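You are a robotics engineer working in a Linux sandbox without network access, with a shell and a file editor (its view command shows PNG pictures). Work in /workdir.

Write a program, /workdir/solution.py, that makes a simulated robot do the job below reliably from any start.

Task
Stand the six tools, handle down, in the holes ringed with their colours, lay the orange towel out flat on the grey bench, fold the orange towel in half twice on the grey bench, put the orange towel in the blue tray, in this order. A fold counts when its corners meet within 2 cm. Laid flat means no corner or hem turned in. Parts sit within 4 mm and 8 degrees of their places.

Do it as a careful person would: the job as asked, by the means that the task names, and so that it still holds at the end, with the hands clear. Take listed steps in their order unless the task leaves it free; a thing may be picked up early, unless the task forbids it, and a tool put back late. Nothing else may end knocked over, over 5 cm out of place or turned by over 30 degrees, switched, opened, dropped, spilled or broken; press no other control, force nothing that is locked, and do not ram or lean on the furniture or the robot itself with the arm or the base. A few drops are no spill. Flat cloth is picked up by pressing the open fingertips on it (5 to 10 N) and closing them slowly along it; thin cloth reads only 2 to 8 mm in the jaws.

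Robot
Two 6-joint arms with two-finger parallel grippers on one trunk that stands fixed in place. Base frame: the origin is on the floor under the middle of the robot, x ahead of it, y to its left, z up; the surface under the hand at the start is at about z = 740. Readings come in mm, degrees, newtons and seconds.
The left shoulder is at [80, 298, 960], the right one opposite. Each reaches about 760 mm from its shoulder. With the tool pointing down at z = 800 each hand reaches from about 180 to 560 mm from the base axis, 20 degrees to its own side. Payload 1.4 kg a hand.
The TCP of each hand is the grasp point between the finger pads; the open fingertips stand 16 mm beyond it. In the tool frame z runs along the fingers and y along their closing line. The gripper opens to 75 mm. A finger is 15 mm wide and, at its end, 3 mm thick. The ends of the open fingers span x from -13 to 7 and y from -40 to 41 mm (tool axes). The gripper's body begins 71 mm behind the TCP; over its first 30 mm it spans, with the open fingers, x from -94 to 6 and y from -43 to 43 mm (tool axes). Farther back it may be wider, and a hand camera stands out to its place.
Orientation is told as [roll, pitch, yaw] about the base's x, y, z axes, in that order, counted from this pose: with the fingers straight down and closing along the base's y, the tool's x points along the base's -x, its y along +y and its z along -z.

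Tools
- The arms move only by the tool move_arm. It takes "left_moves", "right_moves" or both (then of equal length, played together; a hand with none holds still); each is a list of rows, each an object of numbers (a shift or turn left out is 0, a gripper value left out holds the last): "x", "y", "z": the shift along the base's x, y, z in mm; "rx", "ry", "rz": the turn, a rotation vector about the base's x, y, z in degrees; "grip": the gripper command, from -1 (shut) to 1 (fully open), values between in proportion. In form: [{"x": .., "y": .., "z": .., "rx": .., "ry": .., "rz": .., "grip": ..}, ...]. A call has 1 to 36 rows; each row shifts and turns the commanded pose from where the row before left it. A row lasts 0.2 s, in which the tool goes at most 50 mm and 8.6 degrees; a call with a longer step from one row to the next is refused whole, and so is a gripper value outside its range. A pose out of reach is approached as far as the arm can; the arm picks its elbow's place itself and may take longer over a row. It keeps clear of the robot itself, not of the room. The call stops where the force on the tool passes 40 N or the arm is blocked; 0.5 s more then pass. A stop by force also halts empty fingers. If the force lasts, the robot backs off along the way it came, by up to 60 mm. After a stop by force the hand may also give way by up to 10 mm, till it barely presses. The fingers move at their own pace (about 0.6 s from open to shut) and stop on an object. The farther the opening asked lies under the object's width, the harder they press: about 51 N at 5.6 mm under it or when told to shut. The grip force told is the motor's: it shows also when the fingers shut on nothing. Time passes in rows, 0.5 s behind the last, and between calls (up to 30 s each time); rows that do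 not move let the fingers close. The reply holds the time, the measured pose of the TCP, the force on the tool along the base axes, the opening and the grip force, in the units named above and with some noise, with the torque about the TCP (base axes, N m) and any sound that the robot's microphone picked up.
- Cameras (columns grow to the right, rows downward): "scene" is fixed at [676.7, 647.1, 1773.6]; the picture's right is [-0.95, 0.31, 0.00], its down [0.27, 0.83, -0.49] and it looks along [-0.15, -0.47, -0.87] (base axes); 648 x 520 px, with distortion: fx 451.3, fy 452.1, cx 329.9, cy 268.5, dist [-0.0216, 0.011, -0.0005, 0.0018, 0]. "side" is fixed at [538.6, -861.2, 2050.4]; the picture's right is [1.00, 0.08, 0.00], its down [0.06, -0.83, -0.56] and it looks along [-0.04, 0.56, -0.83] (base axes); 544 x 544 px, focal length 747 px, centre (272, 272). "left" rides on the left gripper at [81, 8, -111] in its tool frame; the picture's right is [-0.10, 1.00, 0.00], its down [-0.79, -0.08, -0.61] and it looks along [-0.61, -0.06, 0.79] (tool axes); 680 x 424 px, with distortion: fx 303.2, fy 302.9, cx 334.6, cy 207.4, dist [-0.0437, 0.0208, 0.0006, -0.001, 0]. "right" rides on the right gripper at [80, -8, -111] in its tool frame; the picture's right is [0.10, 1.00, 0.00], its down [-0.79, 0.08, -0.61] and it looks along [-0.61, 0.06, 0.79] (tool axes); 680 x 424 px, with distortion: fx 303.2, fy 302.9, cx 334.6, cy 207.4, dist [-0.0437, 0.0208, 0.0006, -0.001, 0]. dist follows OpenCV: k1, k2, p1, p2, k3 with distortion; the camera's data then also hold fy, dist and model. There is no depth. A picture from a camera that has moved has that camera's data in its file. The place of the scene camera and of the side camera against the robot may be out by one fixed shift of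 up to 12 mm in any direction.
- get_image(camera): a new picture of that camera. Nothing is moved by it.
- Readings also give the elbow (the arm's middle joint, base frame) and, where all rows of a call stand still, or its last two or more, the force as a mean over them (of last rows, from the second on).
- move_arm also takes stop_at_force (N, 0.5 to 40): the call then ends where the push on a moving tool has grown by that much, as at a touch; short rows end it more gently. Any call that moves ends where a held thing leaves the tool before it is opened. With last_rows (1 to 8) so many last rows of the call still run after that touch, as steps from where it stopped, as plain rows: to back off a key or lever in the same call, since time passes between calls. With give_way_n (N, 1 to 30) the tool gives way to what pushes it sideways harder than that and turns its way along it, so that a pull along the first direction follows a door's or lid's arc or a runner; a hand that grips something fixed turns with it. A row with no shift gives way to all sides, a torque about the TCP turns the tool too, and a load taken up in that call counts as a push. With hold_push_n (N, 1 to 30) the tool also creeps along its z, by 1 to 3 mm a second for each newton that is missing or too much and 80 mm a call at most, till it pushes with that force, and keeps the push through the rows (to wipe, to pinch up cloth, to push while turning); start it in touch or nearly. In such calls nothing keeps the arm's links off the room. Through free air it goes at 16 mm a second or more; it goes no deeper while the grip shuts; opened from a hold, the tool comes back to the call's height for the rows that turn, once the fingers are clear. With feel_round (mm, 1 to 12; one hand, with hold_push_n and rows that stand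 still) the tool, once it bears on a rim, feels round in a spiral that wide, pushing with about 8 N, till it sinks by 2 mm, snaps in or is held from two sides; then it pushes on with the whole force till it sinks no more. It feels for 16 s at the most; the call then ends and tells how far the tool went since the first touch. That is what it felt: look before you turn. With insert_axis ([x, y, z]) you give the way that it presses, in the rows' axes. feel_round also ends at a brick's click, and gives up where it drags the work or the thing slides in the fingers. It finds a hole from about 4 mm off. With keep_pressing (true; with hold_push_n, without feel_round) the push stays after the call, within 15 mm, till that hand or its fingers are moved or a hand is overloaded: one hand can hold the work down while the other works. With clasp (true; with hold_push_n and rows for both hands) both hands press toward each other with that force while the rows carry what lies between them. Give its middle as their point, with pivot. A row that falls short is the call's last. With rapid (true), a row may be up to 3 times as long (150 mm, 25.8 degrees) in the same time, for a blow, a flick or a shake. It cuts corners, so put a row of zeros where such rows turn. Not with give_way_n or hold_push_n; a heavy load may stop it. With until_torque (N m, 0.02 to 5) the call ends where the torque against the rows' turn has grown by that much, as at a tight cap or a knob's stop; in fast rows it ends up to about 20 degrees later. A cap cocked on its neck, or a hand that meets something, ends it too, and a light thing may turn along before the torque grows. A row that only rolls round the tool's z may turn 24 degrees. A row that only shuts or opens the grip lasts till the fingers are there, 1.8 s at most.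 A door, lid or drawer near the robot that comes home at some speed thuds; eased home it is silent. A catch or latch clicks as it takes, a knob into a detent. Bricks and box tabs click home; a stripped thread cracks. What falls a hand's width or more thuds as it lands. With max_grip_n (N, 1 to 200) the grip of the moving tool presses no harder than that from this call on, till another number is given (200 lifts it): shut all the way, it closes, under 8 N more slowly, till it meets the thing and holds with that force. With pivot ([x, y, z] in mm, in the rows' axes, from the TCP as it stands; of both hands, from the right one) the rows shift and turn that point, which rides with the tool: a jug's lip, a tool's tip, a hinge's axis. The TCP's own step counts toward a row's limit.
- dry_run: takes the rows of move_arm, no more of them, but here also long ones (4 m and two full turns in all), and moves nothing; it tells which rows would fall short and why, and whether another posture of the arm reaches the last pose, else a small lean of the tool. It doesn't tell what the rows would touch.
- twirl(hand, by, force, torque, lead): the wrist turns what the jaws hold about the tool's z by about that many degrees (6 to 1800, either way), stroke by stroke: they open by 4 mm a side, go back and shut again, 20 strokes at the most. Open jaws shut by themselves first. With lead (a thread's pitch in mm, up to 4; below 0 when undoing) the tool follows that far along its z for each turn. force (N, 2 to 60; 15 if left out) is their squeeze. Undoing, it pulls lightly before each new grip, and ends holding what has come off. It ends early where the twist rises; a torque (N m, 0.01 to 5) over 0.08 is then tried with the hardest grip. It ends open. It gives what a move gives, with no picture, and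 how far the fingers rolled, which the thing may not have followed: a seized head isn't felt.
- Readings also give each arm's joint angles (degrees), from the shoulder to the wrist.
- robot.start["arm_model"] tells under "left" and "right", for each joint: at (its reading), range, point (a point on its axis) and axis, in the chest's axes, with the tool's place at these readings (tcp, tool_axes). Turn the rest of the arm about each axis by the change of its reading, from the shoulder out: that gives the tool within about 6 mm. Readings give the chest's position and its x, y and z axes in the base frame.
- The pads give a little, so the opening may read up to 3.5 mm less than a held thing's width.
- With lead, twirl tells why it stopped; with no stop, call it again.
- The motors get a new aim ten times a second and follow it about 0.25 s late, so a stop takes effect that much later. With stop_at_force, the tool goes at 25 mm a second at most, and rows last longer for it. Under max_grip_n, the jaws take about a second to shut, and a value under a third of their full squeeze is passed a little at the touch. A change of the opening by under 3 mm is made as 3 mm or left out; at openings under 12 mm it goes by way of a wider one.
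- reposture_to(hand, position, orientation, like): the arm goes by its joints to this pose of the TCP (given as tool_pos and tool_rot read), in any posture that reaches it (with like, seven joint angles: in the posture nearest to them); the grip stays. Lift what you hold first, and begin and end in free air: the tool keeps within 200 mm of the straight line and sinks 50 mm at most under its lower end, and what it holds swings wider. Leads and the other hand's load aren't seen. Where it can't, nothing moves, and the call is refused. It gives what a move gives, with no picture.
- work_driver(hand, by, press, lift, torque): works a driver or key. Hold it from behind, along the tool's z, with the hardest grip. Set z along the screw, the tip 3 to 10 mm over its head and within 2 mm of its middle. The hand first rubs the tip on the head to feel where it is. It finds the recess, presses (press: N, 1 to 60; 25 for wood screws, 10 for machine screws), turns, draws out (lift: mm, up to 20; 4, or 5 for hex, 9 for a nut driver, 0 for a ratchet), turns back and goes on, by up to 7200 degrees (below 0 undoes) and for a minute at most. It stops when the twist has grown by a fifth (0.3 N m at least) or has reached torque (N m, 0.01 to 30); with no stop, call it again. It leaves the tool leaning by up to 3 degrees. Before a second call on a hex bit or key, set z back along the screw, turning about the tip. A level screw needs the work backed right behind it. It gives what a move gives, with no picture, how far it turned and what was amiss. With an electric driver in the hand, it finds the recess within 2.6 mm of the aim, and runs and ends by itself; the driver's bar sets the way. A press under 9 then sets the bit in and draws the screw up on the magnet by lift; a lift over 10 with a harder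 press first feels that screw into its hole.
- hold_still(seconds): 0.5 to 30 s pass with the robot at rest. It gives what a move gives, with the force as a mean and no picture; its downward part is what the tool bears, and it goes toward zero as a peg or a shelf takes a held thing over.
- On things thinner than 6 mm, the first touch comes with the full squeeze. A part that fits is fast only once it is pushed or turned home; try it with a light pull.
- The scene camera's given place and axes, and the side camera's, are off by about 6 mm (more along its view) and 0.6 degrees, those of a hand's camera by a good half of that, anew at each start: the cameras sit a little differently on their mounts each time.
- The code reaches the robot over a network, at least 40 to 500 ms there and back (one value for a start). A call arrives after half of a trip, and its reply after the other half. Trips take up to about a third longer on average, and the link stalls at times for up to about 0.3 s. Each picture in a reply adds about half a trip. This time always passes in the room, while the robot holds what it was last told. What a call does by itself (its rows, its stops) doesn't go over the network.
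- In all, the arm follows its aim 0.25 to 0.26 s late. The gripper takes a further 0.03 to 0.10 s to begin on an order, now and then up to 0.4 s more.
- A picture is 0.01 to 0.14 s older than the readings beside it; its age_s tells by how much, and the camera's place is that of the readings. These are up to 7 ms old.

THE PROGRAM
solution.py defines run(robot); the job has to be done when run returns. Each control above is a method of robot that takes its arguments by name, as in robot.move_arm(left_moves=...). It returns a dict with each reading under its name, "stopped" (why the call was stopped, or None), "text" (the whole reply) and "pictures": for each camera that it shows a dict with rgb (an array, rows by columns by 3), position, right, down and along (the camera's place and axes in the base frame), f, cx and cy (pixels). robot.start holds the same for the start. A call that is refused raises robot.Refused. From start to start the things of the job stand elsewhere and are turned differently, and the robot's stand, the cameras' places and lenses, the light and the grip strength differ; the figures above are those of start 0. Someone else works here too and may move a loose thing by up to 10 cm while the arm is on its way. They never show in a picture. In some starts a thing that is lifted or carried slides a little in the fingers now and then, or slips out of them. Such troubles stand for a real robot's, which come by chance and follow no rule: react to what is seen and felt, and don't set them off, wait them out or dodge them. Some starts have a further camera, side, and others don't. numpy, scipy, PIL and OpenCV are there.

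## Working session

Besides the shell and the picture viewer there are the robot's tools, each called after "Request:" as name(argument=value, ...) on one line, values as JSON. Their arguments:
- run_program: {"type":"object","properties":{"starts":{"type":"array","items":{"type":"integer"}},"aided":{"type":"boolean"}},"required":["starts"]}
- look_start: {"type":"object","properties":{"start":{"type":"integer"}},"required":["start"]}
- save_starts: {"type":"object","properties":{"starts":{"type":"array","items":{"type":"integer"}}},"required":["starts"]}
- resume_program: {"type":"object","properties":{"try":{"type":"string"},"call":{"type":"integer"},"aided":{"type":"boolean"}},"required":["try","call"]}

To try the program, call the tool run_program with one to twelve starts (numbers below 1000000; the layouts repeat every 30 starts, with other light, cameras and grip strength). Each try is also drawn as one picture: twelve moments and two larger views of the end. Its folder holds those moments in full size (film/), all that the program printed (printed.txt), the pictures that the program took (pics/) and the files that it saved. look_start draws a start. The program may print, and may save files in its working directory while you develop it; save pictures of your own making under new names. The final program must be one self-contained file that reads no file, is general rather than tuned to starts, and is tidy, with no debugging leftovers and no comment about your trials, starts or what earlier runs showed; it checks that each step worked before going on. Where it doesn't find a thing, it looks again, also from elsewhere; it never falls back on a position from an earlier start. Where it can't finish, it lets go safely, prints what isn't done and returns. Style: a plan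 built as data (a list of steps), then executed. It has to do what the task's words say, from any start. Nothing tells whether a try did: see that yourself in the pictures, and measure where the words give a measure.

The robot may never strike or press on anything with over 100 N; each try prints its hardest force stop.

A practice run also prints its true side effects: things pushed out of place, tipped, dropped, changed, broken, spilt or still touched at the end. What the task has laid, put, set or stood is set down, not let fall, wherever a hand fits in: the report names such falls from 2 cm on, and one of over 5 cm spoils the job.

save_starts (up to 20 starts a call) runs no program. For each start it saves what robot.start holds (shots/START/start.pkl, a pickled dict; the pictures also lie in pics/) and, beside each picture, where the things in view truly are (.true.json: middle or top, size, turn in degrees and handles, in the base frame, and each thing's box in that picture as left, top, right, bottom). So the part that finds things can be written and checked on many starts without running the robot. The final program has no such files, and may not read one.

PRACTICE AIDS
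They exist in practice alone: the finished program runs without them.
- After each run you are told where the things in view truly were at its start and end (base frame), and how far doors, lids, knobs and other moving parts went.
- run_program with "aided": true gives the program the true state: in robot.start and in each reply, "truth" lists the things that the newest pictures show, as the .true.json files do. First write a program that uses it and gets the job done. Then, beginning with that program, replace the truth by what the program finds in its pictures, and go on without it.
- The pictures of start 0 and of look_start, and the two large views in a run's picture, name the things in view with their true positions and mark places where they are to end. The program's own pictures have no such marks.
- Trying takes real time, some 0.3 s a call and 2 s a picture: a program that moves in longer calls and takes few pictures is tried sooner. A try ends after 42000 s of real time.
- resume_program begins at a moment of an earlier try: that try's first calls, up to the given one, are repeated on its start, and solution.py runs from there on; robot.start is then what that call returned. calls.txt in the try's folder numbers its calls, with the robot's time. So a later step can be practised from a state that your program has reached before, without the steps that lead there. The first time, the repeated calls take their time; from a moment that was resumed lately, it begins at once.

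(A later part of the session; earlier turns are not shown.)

View /workdir/dev/m.png

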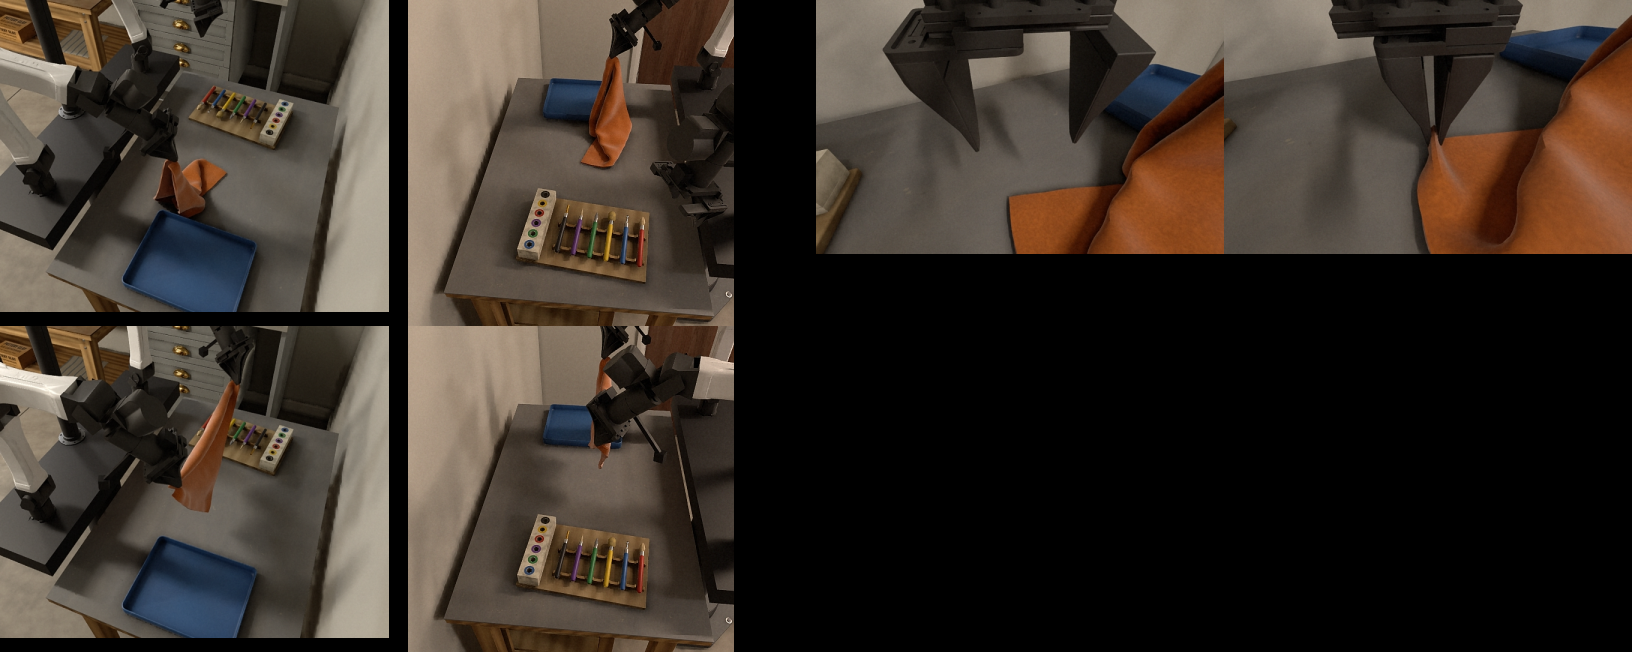

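```bash
cd /workdir; ls; ls dev dev/src runs; wc -l dev/src/*.py dev/devlib.py; cat dev/build.sh; cat dev/devlib.py; cat dev/t3.py
```

```text
dev
pics
runs
shots
solution.py
start0
dev:
G.pkl
a1.py
a2.py
a3.py
a4.py
a5.py
a6.py
a7.py
a8.py
a9.py
b1.py
b2.py
b3.py
b4.py
b5.py
b6.py
b7.py
b8.py
build.sh
devlib.py
ed.py
env.py
fits.pkl
kin0.py
lay.py
m.png
m1.png
m2.png
mont.py
show.py
src
t1.py
t2.py
t3.py
vis0.py

dev/src:
10_geometry.py
20_views.py
30_board.py
40_arms.py
50_survey.py
60_tools.py
70_cloth.py

runs:
002_start0
003_start0
004_start0
004_start2
004_start7
005_start1
006_start1
007_start1
008_start0
008_start1
008_start2
008_start3
008_start4
008_start9
009_start5
009_start6
009_start7
009_start9
010_start8
010_start9
011_start6
012_start6
  145 dev/src/10_geometry.py
  112 dev/src/20_views.py
  206 dev/src/30_board.py
  236 dev/src/40_arms.py
  249 dev/src/50_survey.py
  361 dev/src/60_tools.py
   25 dev/src/70_cloth.py
   62 dev/devlib.py
 1396 total
#!/bin/bash
# usage: build.sh main.py
cd /workdir; cat dev/src/[0-8]*.py dev/devlib.py "$1" > solution.py && python3 -c "
import ast;ast.parse(open('/workdir/solution.py').read())" && date


# ======== development helpers (not part of the final program)
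import copy, os, pickle, time, traceback
np.set_printoptions(precision=1, suppress=True, linewidth=220)
_STATE = dict(t=0.0, calls=0, truth={}, n=0)
def LOG(*a):
    with open('log.txt', 'a') as f:
        print('%6.1f #%d' % (_STATE['t'], _STATE['calls']), *[round(float(x), 2) if isinstance(x, (float, np.floating)) else x for x in a], file=f)
def SAVE(name, image):
    _STATE['n'] += 1
    cv2.imwrite('d%03d_%s.png' % (_STATE['n'], name), np.ascontiguousarray(image[..., ::-1]) if image.ndim == 3 else image)
def DUMP(name, thing):
    _STATE['n'] += 1
    pickle.dump(thing, open('d%03d_%s.pkl' % (_STATE['n'], name), 'wb'))
def TRUTH(name):
    return _STATE['truth'].get(name)
def ALIAS():
    import sys, types
    m = types.ModuleType('<run_path>'); m.__dict__.update(globals()); sys.modules['<run_path>'] = m
def _slim(self):
    d = dict(self.__dict__); d.pop('lab', None); d['free'] = d['free'].astype(np.uint8); return d
def _fat(self, d):
    self.__dict__.update(d); self.free = self.free.astype(np.float32); self.lab = cv2.cvtColor(self.rgb.astype(np.float32) / 255, cv2.COLOR_RGB2Lab)
View.__getstate__, View.__setstate__ = _slim, _fat
class Spy:
    def __init__(self, robot):
        ALIAS()
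        self._r = robot; self.start = robot.start; self.Refused = robot.Refused
        self._see(robot.start)
    def _see(self, r):
        _STATE['t'] = r.get('t', _STATE['t'])
        for o in r.get('truth', []):
            if 'centre' in o: _STATE['truth'][o['name']] = o
        odd = {k: v for k, v in r.items() if not any(s in k for s in ('tool_', 'ft_force', 'torque', 'gripper_', 'joint angles', 'elbow', 'chest', 'truth', 'pictures', 'text', 'arm_model', 'joints allow', 'mean force', 'taken')) and k != 't' and v}
        if odd: LOG('  REPLY', odd)
    def __getattr__(self, name):
        def call(**k):
            r = getattr(self._r, name)(**k)
            _STATE['calls'] += 1
            self._see(r)
            return r
        return call
def CHECKPOINT(tag, scene, *things):
    robot, scene.rig.robot = scene.rig.robot, None
    pickle.dump((scene, things), open('cp_%d.pkl' % _STATE['calls'], 'wb'))
    scene.rig.robot = robot
    LOG('checkpoint', tag)
def RESTORE(robot, path):
    scene, things = pickle.load(open(path, 'rb'))
    scene.rig.robot = robot
    _STATE['calls'] = int(path.split('_')[-1][:-4])
    return (scene, *things)
def TOWEL():
    o = TRUTH('orange towel')
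    return np.array(o['own_corners'])
def SNAP(rig, tag, names=None):
    views = [rig.look(n) for n in (names or rig.fixed)]
    DUMP(tag, views)
    o = TRUTH('orange towel') or {}
    LOG('SNAP', _STATE['n'], tag, np.array(o.get('own_corners', [])).astype(int).tolist(), o.get('lies_open'), o.get('top_z'), {k: v for k, v in o.items() if k not in ('name', 'centre', 'corners', 'own_corners', 'lies_open', 'top_z', 'box')})
    return views

def two(rig, a, b, Ra, Rb):
    return {rig.left: (np.array(a, float), Ra), rig.right: (np.array(b, float), Rb)}
def go(rig, poses, **k):
    LOG('   slack', [round(a.slack(p)) for a, p in poses.items()])
    rig.move({a: [p] for a, p in poses.items()}, **k)
def run(robot):
    robot = Spy(robot)
    scene, = RESTORE(robot, '/workdir/runs/011_start6/cp_46.pkl'); rig = scene.rig; L, R = rig.left, rig.right
    # probe the robot's own stand
    for x, lean in ((260, 0), (230, 0), (200, 0), (170, 0)):
        goal = forward(1, L.joints_for(tips_at(np.array([x, 150., 740]), hand_axes(0, lean)))); now = forward(1, L.aim)
        mid = goal[0] + [60, 0, 200], goal[1]
        rows = [dict(zip(('x', 'y', 'z', 'rx', 'ry', 'rz'), np.append(b[0] - a[0], turn_of(b[1] @ a[1].T)).tolist())) for a, b in ((now, mid), (mid, goal))]
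        LOG(x, robot.dry_run(left_moves=rows)['text'][:300])
    go(rig, {L: rest_pose(L), R: (np.array([470., 20, 1250]), hand_axes(35, 80))}, rest=5)
    SNAP(rig, 'hang', ['scene'])
    go(rig, {R: (np.array([440., -110, 1090]), hand_axes(25, 60))}, speed=110, rest=2)
    go(rig, {R: (np.array([420., -200, 1020]), hand_axes(15, 50))}, speed=110, rest=4)
    SNAP(rig, 'trail')
    c = TOWEL()[0]; inward = heading(R.pose[0] - c)
    LOG('inward', inward)
    pose = tips_at(at_height(c + 14 * along(inward), BENCH), hand_axes(wrap(inward + 90 + 30, 180) - 30, 15))
    go(rig, {L: raised(pose, 80)}, straight=False, rest=3)
    SNAP(rig, 'hover', ['left'])
    pinch(rig, {L: pose}, 45)
    SNAP(rig, 'shut', ['left'])
    go(rig, {L: raised(pose, 80)}, rest=0)
    go(rig, two(rig, [450, 150, 1080], [450, -230, 1080], hand_axes(-25, 45), hand_axes(25, 45)))
    go(rig, two(rig, [450, 200, 1080], [450, -245, 1080], hand_axes(-25, 45), hand_axes(25, 45)), rest=5)
    LOG(L.pose[0], R.pose[0], L.force, R.force, L.width, R.width)
    SNAP(rig, 'diagonal')
    CHECKPOINT('diagonal', scene)
```

```bash
cd /workdir; cat dev/src/0*.py dev/src/10_geometry.py dev/src/20_views.py
```

```text
import cv2
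import numpy as np
from scipy.ndimage import gaussian_filter1d
from scipy.optimize import least_squares, linear_sum_assignment
from scipy.spatial.transform import Rotation

# Lengths are in mm and angles in degrees.

BENCH = 740.0
UP = np.array([0.0, 0.0, 1.0])


class Failure(Exception):
    """A step could not be done."""


# ---------------------------------------------------------------- geometry

def unit(v):
    v = np.asarray(v, float)
    return v / (np.linalg.norm(v, axis=-1, keepdims=True) + 1e-12)


def length(v):
    return np.linalg.norm(v, axis=-1)


def turn(vector):
    return cv2.Rodrigues(np.radians(np.asarray(vector, float)))[0]


def turn_of(R):
    return Rotation.from_matrix(R).as_rotvec(degrees=True)


def rx(a):
    return turn([a, 0, 0])


def ry(a):
    return turn([0, a, 0])


def rz(a):
    return turn([0, 0, a])


def heading(v):
    return np.degrees(np.arctan2(v[1], v[0]))


def along(a):
    return np.array([np.cos(np.radians(a)), np.sin(np.radians(a)), 0.0])


def wrap(a, period=360.0):
    return (a + period / 2) % period - period / 2


def at_height(p, z):
    return np.array([p[0], p[1], z], float)


def hand_axes(yaw, lean=0.0, roll=0.0):
    """Tool axes with the fingers down, leaning toward the heading yaw and rolled to its left."""
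    return rz(yaw) @ rx(roll) @ ry(180 - lean)


def nudged(pose, x):
    """A pose shifted by x[:3] and turned about its own origin by x[3:6]."""
    return pose[0] + x[:3], turn(x[3:6]) @ pose[1]


def chain(a, b):
    """The pose b, given in the frame a, as seen from outside that frame."""
    return a[0] + a[1] @ b[0], a[1] @ b[1]


def undo(pose):
    return -pose[1].T @ pose[0], pose[1].T


def raised(pose, height):
    return pose[0] + height * UP, pose[1]


def swing_onto(a, b):
    """The least turn that takes the direction a to b."""
    return turn(unit(np.cross(a, b)) * np.degrees(np.arctan2(length(np.cross(a, b)), np.dot(a, b))))


# ---------------------------------------------------------------- arm kinematics
# Joints, counted alike on both sides: swing, shoulder, elbow, wrist pitch, wrist yaw, wrist roll.

SIDES = {'left': 1, 'right': -1}
UPPER_ARM, FOREARM, WRIST_LINK, SHOULDER_OUT, ELBOW_BEND = 264.0, 252.2, 74.0, 20.0, 13.76
WRIST_TO_TCP = np.array([43.97, 0.0, 166.3])


def arm_base(side):
    return np.array([60.0, 300.0 * side, 960.0])


def arm_chain(side, q):
    """Shoulder, elbow, wrist pitch joint, wrist centre, and the tool's axes."""
    pitch = q[1] + q[2] + q[3]
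    a = np.radians([90, q[1], q[1] + q[2] - ELBOW_BEND, pitch])
    links = np.array([SHOULDER_OUT, UPPER_ARM, FOREARM, WRIST_LINK])
    points = arm_base(side) + np.outer(np.cumsum(links * np.sin(a)), along(q[0])) + np.outer(np.cumsum(links * np.cos(a)), UP)
    return points, rz(q[0]) @ ry(pitch) @ rx(q[4]) @ rz(q[5])


def forward(side, q):
    points, R = arm_chain(side, q)
    return points[3] + R @ WRIST_TO_TCP, R


def inverse(side, p, R):
    w = p - R @ WRIST_TO_TCP - arm_base(side)
    swing = heading(w)
    M = rz(-swing) @ R
    pitch = np.degrees(np.arctan2(M[0, 2], M[2, 2])) % 360
    yaw = np.degrees(np.arcsin(np.clip(-M[1, 2], -1, 1)))
    roll = np.degrees(np.arctan2(M[1, 0], M[1, 1]))
    out = np.hypot(w[0], w[1]) - SHOULDER_OUT - WRIST_LINK * np.sin(np.radians(pitch))
    up = w[2] - WRIST_LINK * np.cos(np.radians(pitch))
    bend = np.arccos(np.clip((out ** 2 + up ** 2 - UPPER_ARM ** 2 - FOREARM ** 2) / (2 * UPPER_ARM * FOREARM), -1, 1))
    shoulder = np.degrees(np.arctan2(out, up) - np.arctan2(FOREARM * np.sin(bend), UPPER_ARM + FOREARM * np.cos(bend)))
    elbow = np.degrees(bend) + ELBOW_BEND
    return np.array([swing, shoulder, elbow, pitch - shoulder - elbow, yaw, roll])


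def slack(q):
    """Degrees left to the nearest joint limit, or to a nearly stretched elbow."""
    return min(q[1] + 60, 112 - q[1], q[2] - 24, 170 - q[2], 88 - abs(q[3]), 88 - abs(q[4]), 118 - abs(q[5]))


def jacobian(side, q):
    """Shift (mm) and turn (degrees) of the tool for one degree at each joint."""
    points, R = arm_chain(side, q)
    tcp = points[3] + R @ WRIST_TO_TCP
    across = along(q[0] + 90)
    axes = np.array([UP, across, across, across, R @ rz(-q[5])[:, 0], R[:, 2]])
    pivots = np.array([arm_base(side), *points, points[3]])
    return np.vstack([np.radians(np.cross(axes, tcp - pivots)).T, axes.T])


# ---------------------------------------------------------------- pictures

def camera_pose(picture):
    u, _, v = np.linalg.svd(np.column_stack([picture['right'], picture['down'], picture['along']]))
    return np.array(picture['position'], float), u @ v


def sample(image, uv):
    """Image values at pixel places; whole numbers are the pixels' corners."""
    uv = np.clip(uv, -1e4, 1e4).astype(np.float32) - 0.5
    return cv2.remap(image, uv[..., 0], uv[..., 1], cv2.INTER_LINEAR)


class View:
    """A picture, with the best known pose of its camera."""

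    def __init__(self, name, picture, pose):
        self.name, self.rgb, self.pose = name, picture['rgb'], pose
        self.focal = np.array([picture['f'], picture.get('fy', picture['f'])])
        self.centre = np.array([picture['cx'], picture['cy']])
        self.dist = np.array(picture.get('dist', np.zeros(5)), float)
        self.lab = cv2.cvtColor(self.rgb.astype(np.float32) / 255, cv2.COLOR_RGB2Lab)
        self.free = np.ones(self.rgb.shape[:2], np.float32)

    def project(self, points, pose=None):
        C, R = pose or self.pose
        local = (np.asarray(points, float) - C) @ R
        depth = np.maximum(local[..., 2], 1e-3)
        x, y = local[..., 0] / depth, local[..., 1] / depth
        k1, k2, p1, p2, k3 = self.dist
        r2 = np.minimum(x * x + y * y, 4)
        s = 1 + r2 * (k1 + r2 * (k2 + r2 * k3))
        bent = np.stack([x * s + 2 * p1 * x * y + p2 * (r2 + 2 * x * x), y * s + p1 * (r2 + 2 * y * y) + 2 * p2 * x * y], -1)
        return bent * self.focal + self.centre

    def rays(self, uv):
        uv = np.asarray(uv, float)
        xy = cv2.undistortPoints(((uv - self.centre) / self.focal).reshape(-1, 1, 2), np.eye(3), self.dist).reshape(uv.shape)
        return unit(np.concatenate([xy, np.ones_like(xy[..., :1])], -1)) @ self.pose[1].T

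    def on_level(self, uv, z):
        d = self.rays(uv)
        return self.pose[0] + d * (z - self.pose[0][2]) / np.minimum(d[..., 2:], -1e-3)

    def hide(self, parts):
        """Marks what lies behind these convex parts as not to be read."""
        for part in parts:
            if ((part - self.pose[0]) @ self.pose[1][:, 2]).min() > 5:
                cv2.fillConvexPoly(self.free, cv2.convexHull(np.round(np.clip(self.project(part), -4000, 4000)).astype(np.int32)), 0)

    def sees(self, points, pose=None):
        return sample(self.free, self.project(points, pose)[None])[0] > 0.99

    def edges(self, points, tangents, reach, pose=None, signs=None):
        """Seeks the picture's edge across each model edge; signs give the expected Lab step along the normal."""
        uv = self.project(points, pose)
        tangent = unit(self.project(points + 0.5 * tangents, pose) - uv)
        normal = tangent[:, ::-1] * [1, -1]
        s = np.arange(-reach - 2, reach + 2.01, 0.5)
        lines = uv[:, None] + s[:, None] * normal[:, None]
        profile = sum(sample(self.lab, lines + k * tangent[:, None]) for k in (-1, 0, 1)) / 3
        slope = 2 * gaussian_filter1d(profile, 1.4, axis=1, order=1)
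        strength = length(slope * [0.6, 1, 1]) if signs is None else np.einsum('nsc,nc->ns', slope, signs)
        usable = sample(self.free, lines) > 0.99
        usable[:, 3:-3] &= usable[:, :-6] & usable[:, 6:]
        peaks = (strength[:, 1:-1] >= strength[:, :-2]) & (strength[:, 1:-1] >= strength[:, 2:]) & usable[:, 1:-1]
        merit = np.where(peaks, strength[:, 1:-1] * np.exp(-0.5 * (s[1:-1] / reach) ** 2), 0)[:, 3:-3]
        i, k = np.arange(len(uv)), merit.argmax(1) + 4
        a, b, c = strength[i, k - 1], strength[i, k], strength[i, k + 1]
        shift = s[k] + 0.25 * (a - c) / np.minimum(a - 2 * b + c, -1e-6)
        found = (merit.max(1) > 0) & (b > 1.5) & usable[:, len(s) // 2]
        return uv + shift[:, None] * normal, normal, found


class Plan:
    """A level grid of square cells on which pictures are laid out as seen from above."""

    def __init__(self, low, high, cell):
        self.low, self.cell = np.array(low[:2], float), cell
        self.shape = tuple(np.ceil((np.array(high[:2]) - self.low) / cell).astype(int) + 1)
        self.xy = self.low + cell * np.stack(np.indices(self.shape), -1)

    def lay(self, view, image, z):
        return sample(image, view.project(np.dstack([self.xy, np.full(self.shape, z)])))

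    def index(self, points):
        return (np.asarray(points, float)[..., :2] - self.low) / self.cell

    def read(self, grid, points):
        ij = self.index(points)
        return sample(grid.astype(np.float32), ij[..., ::-1].reshape(-1, ij.shape[-2] if ij.ndim > 1 else 1, 2) + 0.5).reshape(ij.shape[:-1])

    def fill(self, polygon):
        grid = np.zeros(self.shape, np.uint8)
        cv2.fillPoly(grid, [np.round(self.index(polygon)[:, ::-1] * 16).astype(np.int32)], 1, shift=4)
        return grid > 0


# Hue, its tolerance, and the least saturation of each colour.
HUES = {'red': (2, 10, 0.45), 'yellow': (47, 8, 0.62), 'green': (135, 40, 0.3), 'blue': (212, 22, 0.35),
        'purple': (275, 32, 0.28), 'orange': (20, 11, 0.5)}


def colour_mask(view, colour):
    hsv = cv2.cvtColor(cv2.GaussianBlur(view.rgb, (0, 0), 0.7).astype(np.float32) / 255, cv2.COLOR_RGB2HSV)
    if colour == 'black':
        level = np.percentile(hsv[..., 2], 70)
        return (hsv[..., 2] < 0.42 * level) * (hsv[..., 1] * hsv[..., 2] < 0.09) * view.free
    hue, tolerance, saturation = HUES[colour]
    return ((abs(wrap(hsv[..., 0] - hue)) < tolerance) & (hsv[..., 1] > saturation) & (hsv[..., 2] > 0.1)) * view.freecat: 'dev/src/0*.py': No such file or directory
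```

```bash
cd /workdir; cat dev/src/40_arms.py dev/src/70_cloth.py
```

```text
# ---------------------------------------------------------------- arms

FULL_OPENING = 75.0
FINGERTIPS = np.array([[5.8, -39.0, 13.5], [5.8, 39.0, 13.5]])
# How far the command must lead each joint before it moves, upward and downward in angle.
FRICTION = np.array([[0.3, 1.5, 0.85, 1.3, 1.1, 0.85], [-0.3, -1.45, -1.35, -1.3, -1.1, -0.85]])
GEAR_PLAY = np.array([0.25, 0.0, 0.0, 0.0, 0.1, 0.1])
STIFFNESS = np.array([80.0, 80.0, 80.0, 10.0, 10.0, 10.0])  # N m for one radian
WRIST_LEAD = np.array([0.0, 0.0, 0.0, 0.6, 0.6, 0.6])  # rows by which the slow wrist is led
# Spread of an arm's errors: six joint offsets, the camera's shift and turn, the wrist's sag.
ARM_ERROR_SPREAD = np.array([1.0, 1.0, 1.2, 2.0, 2.0, 2.0, 3.5, 3.5, 3.5, 0.35, 0.35, 0.35, 0.4])

# Cuts through a finger: tool z, the x of its slanting edge, its thickness.
FINGER_CUTS = ((16, -7, 3), (-10, -29, 9), (-32, -49, 15), (-42, -65, 19), (-55, -95, 24), (-70, -97, 27))


def box_corners(low, high):
    return np.array([[x, y, z] for x in (low[0], high[0]) for y in (low[1], high[1]) for z in (low[2], high[2])], float)


def gripper_parts(opening):
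    """Convex parts of the hand, each by its corners in the tool's frame."""
    parts = [box_corners((-94, -43, -101), (6, 43, -71)), box_corners((-80, -35, -200), (-8, 35, -101)), box_corners((72, -20, -134), (96, 20, -109))]
    for side in (-1, 1):
        cuts = [[(x, side * (opening / 2 + y), z) for x in (7, edge) for y in (0, thickness)] for z, edge, thickness in FINGER_CUTS]
        parts += [np.array(a + b, float) for a, b in zip(cuts, cuts[1:])]
    return parts


def gripper_points(opening):
    """Points all over the hand, in the tool's frame."""
    pairs = [(a, b) for part in gripper_parts(opening) for k, a in enumerate(part) for b in part[k + 1:]]
    return np.unique(np.round([a + s * (b - a) for a, b in pairs for s in np.linspace(0, 1, 5)]), axis=0)


class Arm:
    """One arm: what it reads, what it was told, and its calibration."""

    def __init__(self, name, start):
        self.name, self.side = name, SIDES[name]
        self.errors = np.zeros(len(ARM_ERROR_SPREAD))
        self.q, self.way = None, np.zeros(6)
        self.read(start)
        self.aim = self.q.copy()
        p, R = forward(self.side, self.q)
        C, axes = camera_pose(start['pictures'][name])
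        self.given_mount = R.T @ (C - p), R.T @ axes

    def read(self, reply):
        R = Rotation.from_euler('xyz', reply[self.name + '_tool_rot'], degrees=True).as_matrix() @ hand_axes(0)
        self.note(inverse(self.side, np.array(reply[self.name + '_tool_pos']), R))
        self.width = reply[self.name + '_gripper_width']
        self.force = np.array(reply.get(self.name + '_mean force', reply[self.name + '_ft_force']))

    def read_picture(self, picture):
        C, axes = camera_pose(picture)
        R = axes @ self.given_mount[1].T
        self.note(inverse(self.side, C - R @ self.given_mount[0], R))

    def note(self, q):
        if self.q is not None:
            self.way = np.clip(self.way + (q - self.q) / np.maximum(GEAR_PLAY, 0.2), -1, 1)
        self.q = q

    def true_joints(self, q, way=0.0, errors=None):
        errors = self.errors if errors is None else errors
        reach = UPPER_ARM * np.sin(np.radians(q[1])) + FOREARM * np.sin(np.radians(q[1] + q[2] - ELBOW_BEND))
        sag = np.array([0, 0.0013 * (reach - 300), 0, (0.9 + errors[12]) * np.sin(np.radians(q[1:4].sum())), 0, 0])
        return q + errors[:6] + sag - GEAR_PLAY * way

    def joints_for(self, pose):
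        q = inverse(self.side, *pose)
        return 2 * q - self.true_joints(q)

    def slack(self, pose):
        q = self.joints_for(pose)
        return slack(q) if q[2] > ELBOW_BEND + 3 else q[2] - 24 - length(forward(self.side, self.true_joints(q))[0] - pose[0]) / 3

    @property
    def pose(self):
        return forward(self.side, self.true_joints(self.q, self.way))

    def mount(self, errors=None):
        return nudged(self.given_mount, (self.errors if errors is None else errors)[6:12])

    def camera(self, pose=None, errors=None):
        (p, R), (C, axes) = pose or self.pose, self.mount(errors)
        return p + R @ C, R @ axes

    def tool_for(self, camera):
        C, axes = self.mount()
        R = camera[1] @ axes.T
        return camera[0] - R @ C, R

    def hide_gripper(self, view):
        """Marks the fingers and the gripper's body as not to be read in this hand's picture."""
        half = self.width / 2
        parts = [[(x, y, z) for x, z in ((9, -69), (-90, -69), (9, -90)) for y in (-60, 60)]]
        for s in (-1, 1):
            parts.append([(x, s * (half + y), z) for x, z, thick in ((8, 17, 4), (-5, 17, 4), (8, -8, 7), (-22, -8, 7)) for y in (-0.5, thick)])
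            parts.append([(x, s * (half + y), z) for x, z, thick in ((8, -8, 7), (-22, -8, 7), (9, -50, 19), (9, -70, 21), (-72, -70, 21))
                          for y in (-0.5, thick)])
        for part in parts:
            hull = cv2.convexHull(np.round(view.project(part, self.mount())).astype(np.int32))
            cv2.fillConvexPoly(view.free, hull, 0)
        view.free = cv2.erode(view.free, np.ones((3, 3)))

    def lean_for(self, q, force):
        """How far the command must lie beyond the joints for the tool to push with this force."""
        return np.degrees(np.degrees(jacobian(self.side, q)[:3].T @ force / 1000) / STIFFNESS)

    def aims(self, track):
        """Commands, one for each row, that take the joints along a track in spite of their friction."""
        where, lead, out = self.q.copy(), np.clip(self.aim - self.q, FRICTION[1], FRICTION[0]), []
        for k, q in enumerate(track):
            step = q - where
            moves = abs(step) > 0.12
            lead = np.where(moves, np.where(step > 0, FRICTION[0], FRICTION[1]), lead)
            where = np.where(moves, q, where)
            out.append(where + lead + WRIST_LEAD * (track[min(k + 1, len(track) - 1)] - q))
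        return out


def pose_between(a, b, share):
    return a[0] + share * (b[0] - a[0]), turn(share * turn_of(b[1] @ a[1].T)) @ a[1]


class Rig:
    """Both arms and all cameras."""

    def __init__(self, robot):
        self.robot = robot
        self.arms = {name: Arm(name, robot.start) for name in SIDES}
        self.left, self.right = self.arms['left'], self.arms['right']
        self.fixed = {name: camera_pose(p) for name, p in robot.start['pictures'].items() if name not in SIDES}
        self.stopped = None

    def other(self, arm):
        return self.right if arm is self.left else self.left

    def look(self, name):
        picture = self.robot.get_image(camera=name)['pictures'][name]
        if name in self.fixed:
            return View(name, picture, self.fixed[name])
        arm = self.arms[name]
        arm.read_picture(picture)
        view = View(name, picture, arm.camera())
        view.joints = arm.q, arm.way
        arm.hide_gripper(view)
        return view

    def play(self, aims, grips=None, rest=0, **options):
        """Sends joint commands, a list for each arm, as rows; grips lists an opening (mm) or None for each of them."""
        grips = grips or {}
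        rows = {arm: [] for arm in aims}
        last = {arm: forward(arm.side, arm.aim) for arm in aims}
        for k in range(len(next(iter(aims.values())))):
            poses = {arm: forward(arm.side, aims[arm][k]) for arm in aims}
            steps = {arm: np.append(poses[arm][0] - last[arm][0], turn_of(poses[arm][1] @ last[arm][1].T)) for arm in aims}
            parts = 1 + int(max(max(length(s[:3]) / 49, length(s[3:]) / 8.5) for s in steps.values()))
            for arm in aims:
                row = dict(zip(('x', 'y', 'z', 'rx', 'ry', 'rz'), (steps[arm] / parts).tolist()))
                if arm in grips and grips[arm][k] is not None:
                    row['grip'] = float(np.clip(2 * grips[arm][k] / FULL_OPENING - 1, -1, 1))
                rows[arm] += [row] * parts
            last = poses
        count = len(next(iter(rows.values()))) + rest
        for first in range(0, count, 36):
            reply = self.robot.move_arm(**{arm.name + '_moves': (rows[arm] + [{}] * rest)[first:first + 36] for arm in aims}, **options)
            self.take(reply)
            if self.stopped:
                break
        for arm in aims:
            arm.aim = arm.q.copy() if self.stopped else aims[arm][-1]
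        return not self.stopped

    def take(self, reply):
        self.stopped = reply['stopped']
        for arm in self.arms.values():
            arm.read(reply)

    def tracks(self, paths, speed, straight=True):
        """Joint tracks, row by row, through the waypoints of each arm; all arms pass their waypoints together."""
        last = {arm: arm.pose for arm in paths}
        tracks = {arm: [] for arm in paths}
        for k in range(len(next(iter(paths.values())))):
            ends = {arm: (arm.joints_for(last[arm]), arm.joints_for(paths[arm][k])) for arm in paths}
            need = max(max(length(paths[arm][k][0] - last[arm][0]) / (0.2 * speed), length(turn_of(paths[arm][k][1] @ last[arm][1].T)) / 6.5,
                           abs(ends[arm][1] - ends[arm][0]).max() / 7) for arm in paths)
            shares = np.linspace(0, 1, int(np.ceil(need + 1e-6)) + 1)[1:]
            for arm in paths:
                a, b = ends[arm]
                tracks[arm] += [arm.joints_for(pose_between(last[arm], paths[arm][k], s)) if straight else a + s * (b - a) for s in shares]
                last[arm] = paths[arm][k]
        return tracks

    def move(self, paths, speed=160.0, straight=True, openings=None, rest=1, push=None):
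        """Moves the arms through their waypoints, setting the openings at the outset and pushing as told all along."""
        aims = {}
        for arm, track in self.tracks(paths, speed, straight).items():
            track = [np.clip(q, [-170, -80, 20, -86, -86, -116], [170, 115, 172, 86, 86, 116]) for q in track]
            aims[arm] = [a + (0 if push is None else arm.lean_for(q, push)) for a, q in zip(arm.aims(track), track)]
        grips = {arm: [opening] * len(aims[arm]) for arm, opening in (openings or {}).items()}
        return self.play(aims, grips, rest)

    def grip(self, arms, openings, rest=0, **options):
        """Takes the fingers through a list of openings, one for each row, with the arms at rest."""
        return self.play({arm: [arm.aim] * len(openings) for arm in arms}, {arm: openings for arm in arms}, rest, **options)

    def settle(self, goals, tolerance=1.5, point=np.zeros(3), weights=(1, 1, 1), tries=5, swing=True):
        """Works the joints free of their friction until a point of each tool is at its goal; tells the largest miss."""
        for attempt in range(tries + 1):
            aims, worst = {}, 0.0
            for arm, goal in goals.items():
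                p, R = arm.pose
                miss = np.append((goal[0] + goal[1] @ point - p - R @ point) * weights, turn_of(goal[1] @ R.T))
                worst = max(worst, length(miss[:3]))
                if length(miss[:3]) < tolerance and length(miss[3:]) < 1.5 + tolerance / 2:
                    continue
                J = jacobian(arm.side, arm.q)
                J[:3] = (J[:3] + np.radians(np.cross(J[3:].T, R @ point)).T) * np.array(weights)[:, None]
                free, scale = np.array([swing] + [True] * 5), np.array([1, 1, 1, 0.6, 0.6, 0.6])
                for _ in range(2):
                    A = J * scale[:, None] * free
                    step = np.linalg.solve(A.T @ A + np.diag([0.6, 0.6, 0.6, 0.05, 0.05, 0.02]), A.T @ (miss * scale))
                    free = abs(step) > [0.12, 0.15, 0.15, 0.05, 0.05, 0.3]
                lead = arm.aim - arm.q
                needed = np.where(step > 0, FRICTION[0], FRICTION[1]) * 0.9
                needed = np.where(lead / needed > 0.75, lead, needed)
                aims[arm] = [arm.q + np.where(free, step + needed, 0.6 * lead)]
            if not aims or attempt == tries:
                break
            self.play(aims, rest=2)
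        return worst


# ---------------------------------------------------------------- handling cloth

def tip_depth(R):
    """How far the lowest corner of a fingertip lies under the TCP."""
    return max(-(R @ [x, 0, 16])[2] for x in (-7, 7))


def tips_at(point, R):
    """The pose in which the fingertips' ends are at this point."""
    tip = R @ [0, 0, 16.0]
    return point - [tip[0], tip[1], -tip_depth(R)], R


def pinch(rig, grips, opening=40.0, force=6.0):
    """Presses the open fingertips on the cloth and closes them slowly; grips gives each arm's pose in touch with the bench."""
    rig.move({arm: [raised(pose, 22)] for arm, pose in grips.items()}, openings=dict.fromkeys(grips, opening), rest=2)
    rig.settle({arm: raised(pose, 22) for arm, pose in grips.items()}, 2.5, weights=(1, 1, 0.3), tries=2)
    rig.move({arm: [raised(pose, 3)] for arm, pose in grips.items()}, speed=45, rest=1)
    LOG('  touch', *[x for arm, pose in grips.items() for x in (arm.pose[0] - pose[0], arm.force)])
    rig.move({arm: [raised(pose, 1)] for arm, pose in grips.items()}, push=-force * UP, rest=2)
    LOG('  press', *[x for arm, pose in grips.items() for x in (arm.pose[0] - pose[0], arm.force)])
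    rig.grip(list(grips), list(np.linspace(opening, 13, 7)[1:]) + [0], rest=2)
    LOG('  shut', *[x for arm, pose in grips.items() for x in (arm.pose[0] - pose[0], arm.force, arm.width)])
```

```bash
cd /workdir; cat dev/src/50_survey.py
```

```text
# ---------------------------------------------------------------- what stands on the bench

def box_gap(points, centre, half):
    outside = abs(points - centre) - half
    return (length(np.maximum(outside, 0)) + np.minimum(outside.max(1), 0)).min()


def tool_gap(points, handle):
    end, axis = handle
    s = np.clip((points - end) @ axis, 0, TOOL_LENGTH)
    return (length(points - end - np.outer(s, axis)) - np.where(s > HANDLE_LENGTH + 15, HEAD_RADIUS, HANDLE_RADIUS)).min()


def level_pose(xy, yaw):
    return at_height(xy, BENCH), rz(yaw)


class Fixture:
    """A rigid thing with a frame of its own, which pictures of its edges keep up to date."""
    middle = np.zeros(3)

    def __init__(self, pose):
        self.pose = pose

    @property
    def yaw(self):
        return heading(self.pose[1][:, 0])

    def to_base(self, points):
        return self.pose[0] + np.asarray(points, float) @ self.pose[1].T

    def to_local(self, points):
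        return (np.asarray(points, float) - self.pose[0]) @ self.pose[1]

    def placed(self, pose):
        return chain(self.pose, pose)

    def anchor(self, view, guesses=()):
        """The thing's frame as the view shows it, or None; it is sought where it was and at the guessed frames."""
        trials = [(self.pose, 3.0, 0.5, (6, 4, 3, 2)), (self.pose, 4.0, 0.5, (16, 10, 6, 4, 3, 2))]
        trials += [(guess, 12.0, 1.5, (12, 8, 5, 3, 2)) for guess in guesses]
        best = (None, None, 0, 0.0)
        for frame, shift, twist, reaches in trials:
            fit = fit_camera(view, chain(undo(frame), view.pose), np.repeat([shift, twist], 3), self.edges, reaches)
            best = max(best, fit, key=lambda f: f[2])
            if best[3] > 0.85:
                break
        pose, _, agree, share = best
        frame = chain(view.pose, undo(pose)) if agree >= 22 and share > 0.5 else None
        LOG('   anchor', type(self).__name__, view.name, agree, share, frame and frame[0] + frame[1] @ self.middle - self.to_base(self.middle))
        if frame and agree >= 50:
            R = rz(heading(frame[1][:, 0]))
            self.pose = frame[0] + (frame[1] - R) @ self.middle, R
        return frame


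class Board(Fixture):
    """The board: which tool belongs in which notch, and where the tools lie that do not stand yet."""

    def __init__(self, pose, notches):
        super().__init__(pose)
        self.notches = notches
        self.lying = {colour: self.in_notch(colour) for colour in COLOURS}

    def in_notch(self, colour):
        return np.array([NOTCH_X[self.notches[colour]], HANDLE_END_Y, NOTCH_Z]), np.array([0.0, -1.0, 0.0])

    def edges(self, eye):
        return board_edges(eye, self.lying)

    def gap(self, points, but=None):
        points = self.to_local(points)
        return min([box_gap(points, (0, 0, 0), (*BOARD_HALF, BOARD_TOP))] + [box_gap(points, (-40, y, 0), (130, 4, RAIL_TOP)) for y in RAIL_Y]
                   + [tool_gap(points, handle) for colour, handle in self.lying.items() if colour != but])


class Stand(Fixture):
    """The stand, in the frame that the board has while the stand is at its place on it."""
    middle = np.array([STAND_X, 0.0, STAND_TOP])

    def __init__(self, pose, rings):
        super().__init__(pose)
        self.rings, self.filled = rings, set()

    def hole(self, colour):
        return hole_place(self.rings[colour])

    def in_hole(self, colour):
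        return self.hole(colour) - HOLE_DEPTH * UP, UP

    def edges(self, eye):
        return stand_edges(eye, self.rings)

    def gap(self, points):
        points = self.to_local(points)
        return min([box_gap(points, (STAND_X, 0, 0), (*STAND_HALF, STAND_TOP))] + [tool_gap(points, self.in_hole(c)) for c in self.filled])


class Scene:
    """The robot and all that is known about the bench."""

    def __init__(self, robot):
        self.rig = Rig(robot)
        self.board = self.stand = None

    def clearance(self, points, but=None):
        """The least distance of these points from the bench and the rigid things on it."""
        return min(points[:, 2].min() - BENCH, self.board.gap(points, but), self.stand.gap(points))


# ---------------------------------------------------------------- finding the board and calibrating on it

def viewing_pose(arm, target, distance, yaw, roll=0.0):
    """A hand pose that shows the target in the free upper half of the picture, as nearly from above as the arm allows."""
    for lean in range(0, 70, 4):
        R = hand_axes(yaw, lean, roll)
        pose = target - distance * R @ unit([-0.43, 0, 0.9]) - R @ arm.mount()[0], R
        if arm.slack(pose) > 6 and pose[0][0] > 200 and pose[0][2] > BENCH + 120:
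            return pose
    return None


def sight_board(view, board, stand):
    """The camera's pose against the untouched board from this picture alone, with its information matrix, or None."""
    marks = {c: np.array([end + s * axis for s in np.linspace(8, HANDLE_LENGTH - 8, 8)] + [stand.hole(c) + 10 * along(a) for a in range(0, 360, 60)])
             for c, (end, axis) in board.lying.items() if c != 'black'}
    pose = align_colours(view, chain(undo(board.pose), view.pose), marks)
    for spread, reaches in (((10.0, 1.5), (8, 5, 3) if view.name in SIDES else (4, 3)), ((30.0, 4.0), (3, 2))):
        pose, information, agree, share = fit_camera(view, pose, np.repeat(spread, 3), lambda eye: np.hstack([board.edges(eye), stand.edges(eye)]), reaches)
    LOG('  sight', view.name, agree, share)
    return (pose, information) if agree > 70 and share > 0.7 else None


def calibrate(rig, place, sightings, fingertips):
    """Fits the board's place, the arms' errors and the fixed cameras to all sightings of the board at once."""
    names = list(rig.arms) + list(rig.fixed)
    spreads = [ARM_ERROR_SPREAD if name in rig.arms else np.repeat([6.0, 0.5], 3) for name in names]
    cuts = np.cumsum([3] + [len(s) for s in spreads])[:-1]
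    floor = np.diag(np.repeat([0.7, 0.15], 3) ** 2)
    weights = [np.linalg.cholesky(np.linalg.inv(3 * np.linalg.inv(information) + floor)).T for _, _, information in sightings]

    def misfit(x):
        place, *errors = np.split(x, cuts)
        errors, trial = dict(zip(names, errors)), undo(level_pose(place, place[2]))
        out = [x[3:] / np.concatenate(spreads)]
        for (view, seen, _), weight in zip(sightings, weights):
            e = errors[view.name]
            if view.name in rig.arms:
                arm = rig.arms[view.name]
                pose = chain(trial, arm.camera(forward(arm.side, arm.true_joints(*view.joints, e)), e))
            else:
                pose = chain(trial, nudged(view.pose, e))
            out.append(weight @ np.append(pose[0] - seen[0], turn_of(pose[1] @ seen[1].T)))
        for view, tips in fingertips:
            out.append((view.project(FINGERTIPS, rig.arms[view.name].mount(errors[view.name])) - tips).ravel() / 0.8)
        return np.concatenate(out)

    solved = least_squares(misfit, np.append(place, np.zeros(sum(map(len, spreads)))), loss='soft_l1', f_scale=2.0, max_nfev=25)
    misses = length(solved.fun[len(solved.x) - 3:][:6 * len(sightings)].reshape(-1, 6))
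    if misses.max() > 8 and len(sightings) > 6:
        return calibrate(rig, place, [s for s, miss in zip(sightings, misses) if miss < misses.max()], fingertips)
    place, *errors = np.split(solved.x, cuts)
    return level_pose(place, place[2]), dict(zip(names, errors)), solved.fun


def rest_pose(arm):
    """Raised at its own side, out of the cameras' and the other arm's way."""
    return np.array([260.0, 400.0 * arm.side, 1020.0]), hand_axes(25 * arm.side, 20)


def look_at(rig, arm, target, distance, swerve=0.0):
    """A picture of the target from above by this hand, or None if it is out of the arm's range."""
    pose = viewing_pose(arm, target, distance, heading(target - arm_base(arm.side)) + swerve)
    if pose is None:
        return None
    rig.move({arm: [raised(arm.pose, max(pose[0][2] - arm.pose[0][2], 0)), (at_height(pose[0], max(pose[0][2], BENCH + 215)), pose[1])]}, straight=False, rest=4)
    return rig.look(arm.name)


def withdraw(rig):
    """Raises both hands and takes them to their rest."""
    rig.move({arm: [raised(arm.pose, max(BENCH + 215 - arm.pose[0][2], 0))] for arm in rig.arms.values()}, rest=0)
    rig.move({arm: [rest_pose(arm)] for arm in rig.arms.values()}, straight=False, rest=3)


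# Looks at the board by each hand: the place along it, the distance, the hand's heading and its roll.
SURVEY_SHOTS = {'left': ((-20, 330, 0, 0), (20, 260, -45, 10), (60, 250, 30, -12), (-60, 260, 85, 0), (10, 250, 70, -25), (0, 280, 110, 15)),
                'right': ((-20, 430, 55, 0), (30, 380, 25, 20), (0, 380, 95, -10), (-30, 420, 75, 15), (0, 400, 45, -15), (20, 330, 65, 5))}


def locate_board(rig):
    """The rough frame of the board, from the fixed cameras and, if need be, from several places of the left hand."""
    views = [rig.look(name) for name in list(rig.fixed) + ['left']]
    for xy in ((430, 280), (430, 80), (560, 400), None):
        place, yaw, score = max((search_board(view) for view in views), key=lambda found: found[2])
        if score > 0.45 or xy is None and score > 0.3:
            return level_pose(place, yaw), views
        views += [view for view in [xy and look_at(rig, rig.left, at_height(xy, BENCH), 400)] if view]
    raise Failure('the tool board is not in view')


def survey(scene):
    """Finds the board, reads its colours, looks at it from several sides with each hand, and calibrates."""
    rig = scene.rig
    rig.move({arm: [rest_pose(arm)] for arm in rig.arms.values()}, straight=False, openings=dict.fromkeys(rig.arms.values(), FULL_OPENING), rest=3)
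    for attempt in range(3):
        frame, views = locate_board(rig)
        for arm in (rig.right, rig.left):
            for x, distance, yaw, roll in SURVEY_SHOTS[arm.name]:
                pose = viewing_pose(arm, frame[0] + frame[1] @ [x, 0, NOTCH_Z], distance - 25 * attempt, yaw + 7 * attempt, roll)
                if pose is not None:
                    rig.move({arm: [pose]}, straight=False, rest=4)
                    views.append(rig.look(arm.name))
            if arm is rig.right:
                rig.move({arm: [rest_pose(arm)]}, straight=False)
        if learn_from(scene, views) or attempt == 2 and scene.board:
            return
        withdraw(rig)
    raise Failure('the tool board cannot be made out')


def learn_from(scene, views):
    """Reads the colours' order and calibrates; tells whether each hand saw the board often enough."""
    rig = scene.rig
    found = [(view, *search_board(view)) for view in views if view.name == 'left']
    place = np.median([(*xy, yaw) for _, xy, yaw, _ in found], axis=0)
    amounts = sum(score * (length(xy - place[:2]) < 25) * read_colours(view, xy, yaw) for view, xy, yaw, score in found)
    board, stand = Board(level_pose(place, place[2]), assign_colours(amounts[:, :6])), Stand(None, assign_colours(amounts[:, 6:]))
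    sightings = [(view, *seen) for view in views for seen in [sight_board(view, board, stand)] if seen]
    counts = [sum(view.name == name for view, _, _ in sightings) for name in SIDES]
    if counts[0] < 2:
        return False
    fingertips = []
    for arm in rig.arms.values():
        own = [view for view in views if view.name == arm.name]
        tips = find_fingertips(own) if len(own) > 3 else None
        if tips is not None and length(tips - own[0].project(FINGERTIPS, arm.given_mount)).max() < 30:
            fingertips.append((own[0], tips))
    board.pose, errors, fun = calibrate(rig, place, sightings, fingertips)
    stand.pose, scene.board, scene.stand = board.pose, board, stand
    for name, error in errors.items():
        if name in rig.arms:
            rig.arms[name].errors = error
        else:
            rig.fixed[name] = nudged(rig.fixed[name], error)
    LOG('survey', len(views), ''.join(v.name[0] for v, _, _ in sightings), len(fingertips), board.pose[0], board.yaw, 'cost', (fun ** 2).sum(), len(fun), errors)
    return min(counts) >= 3
```

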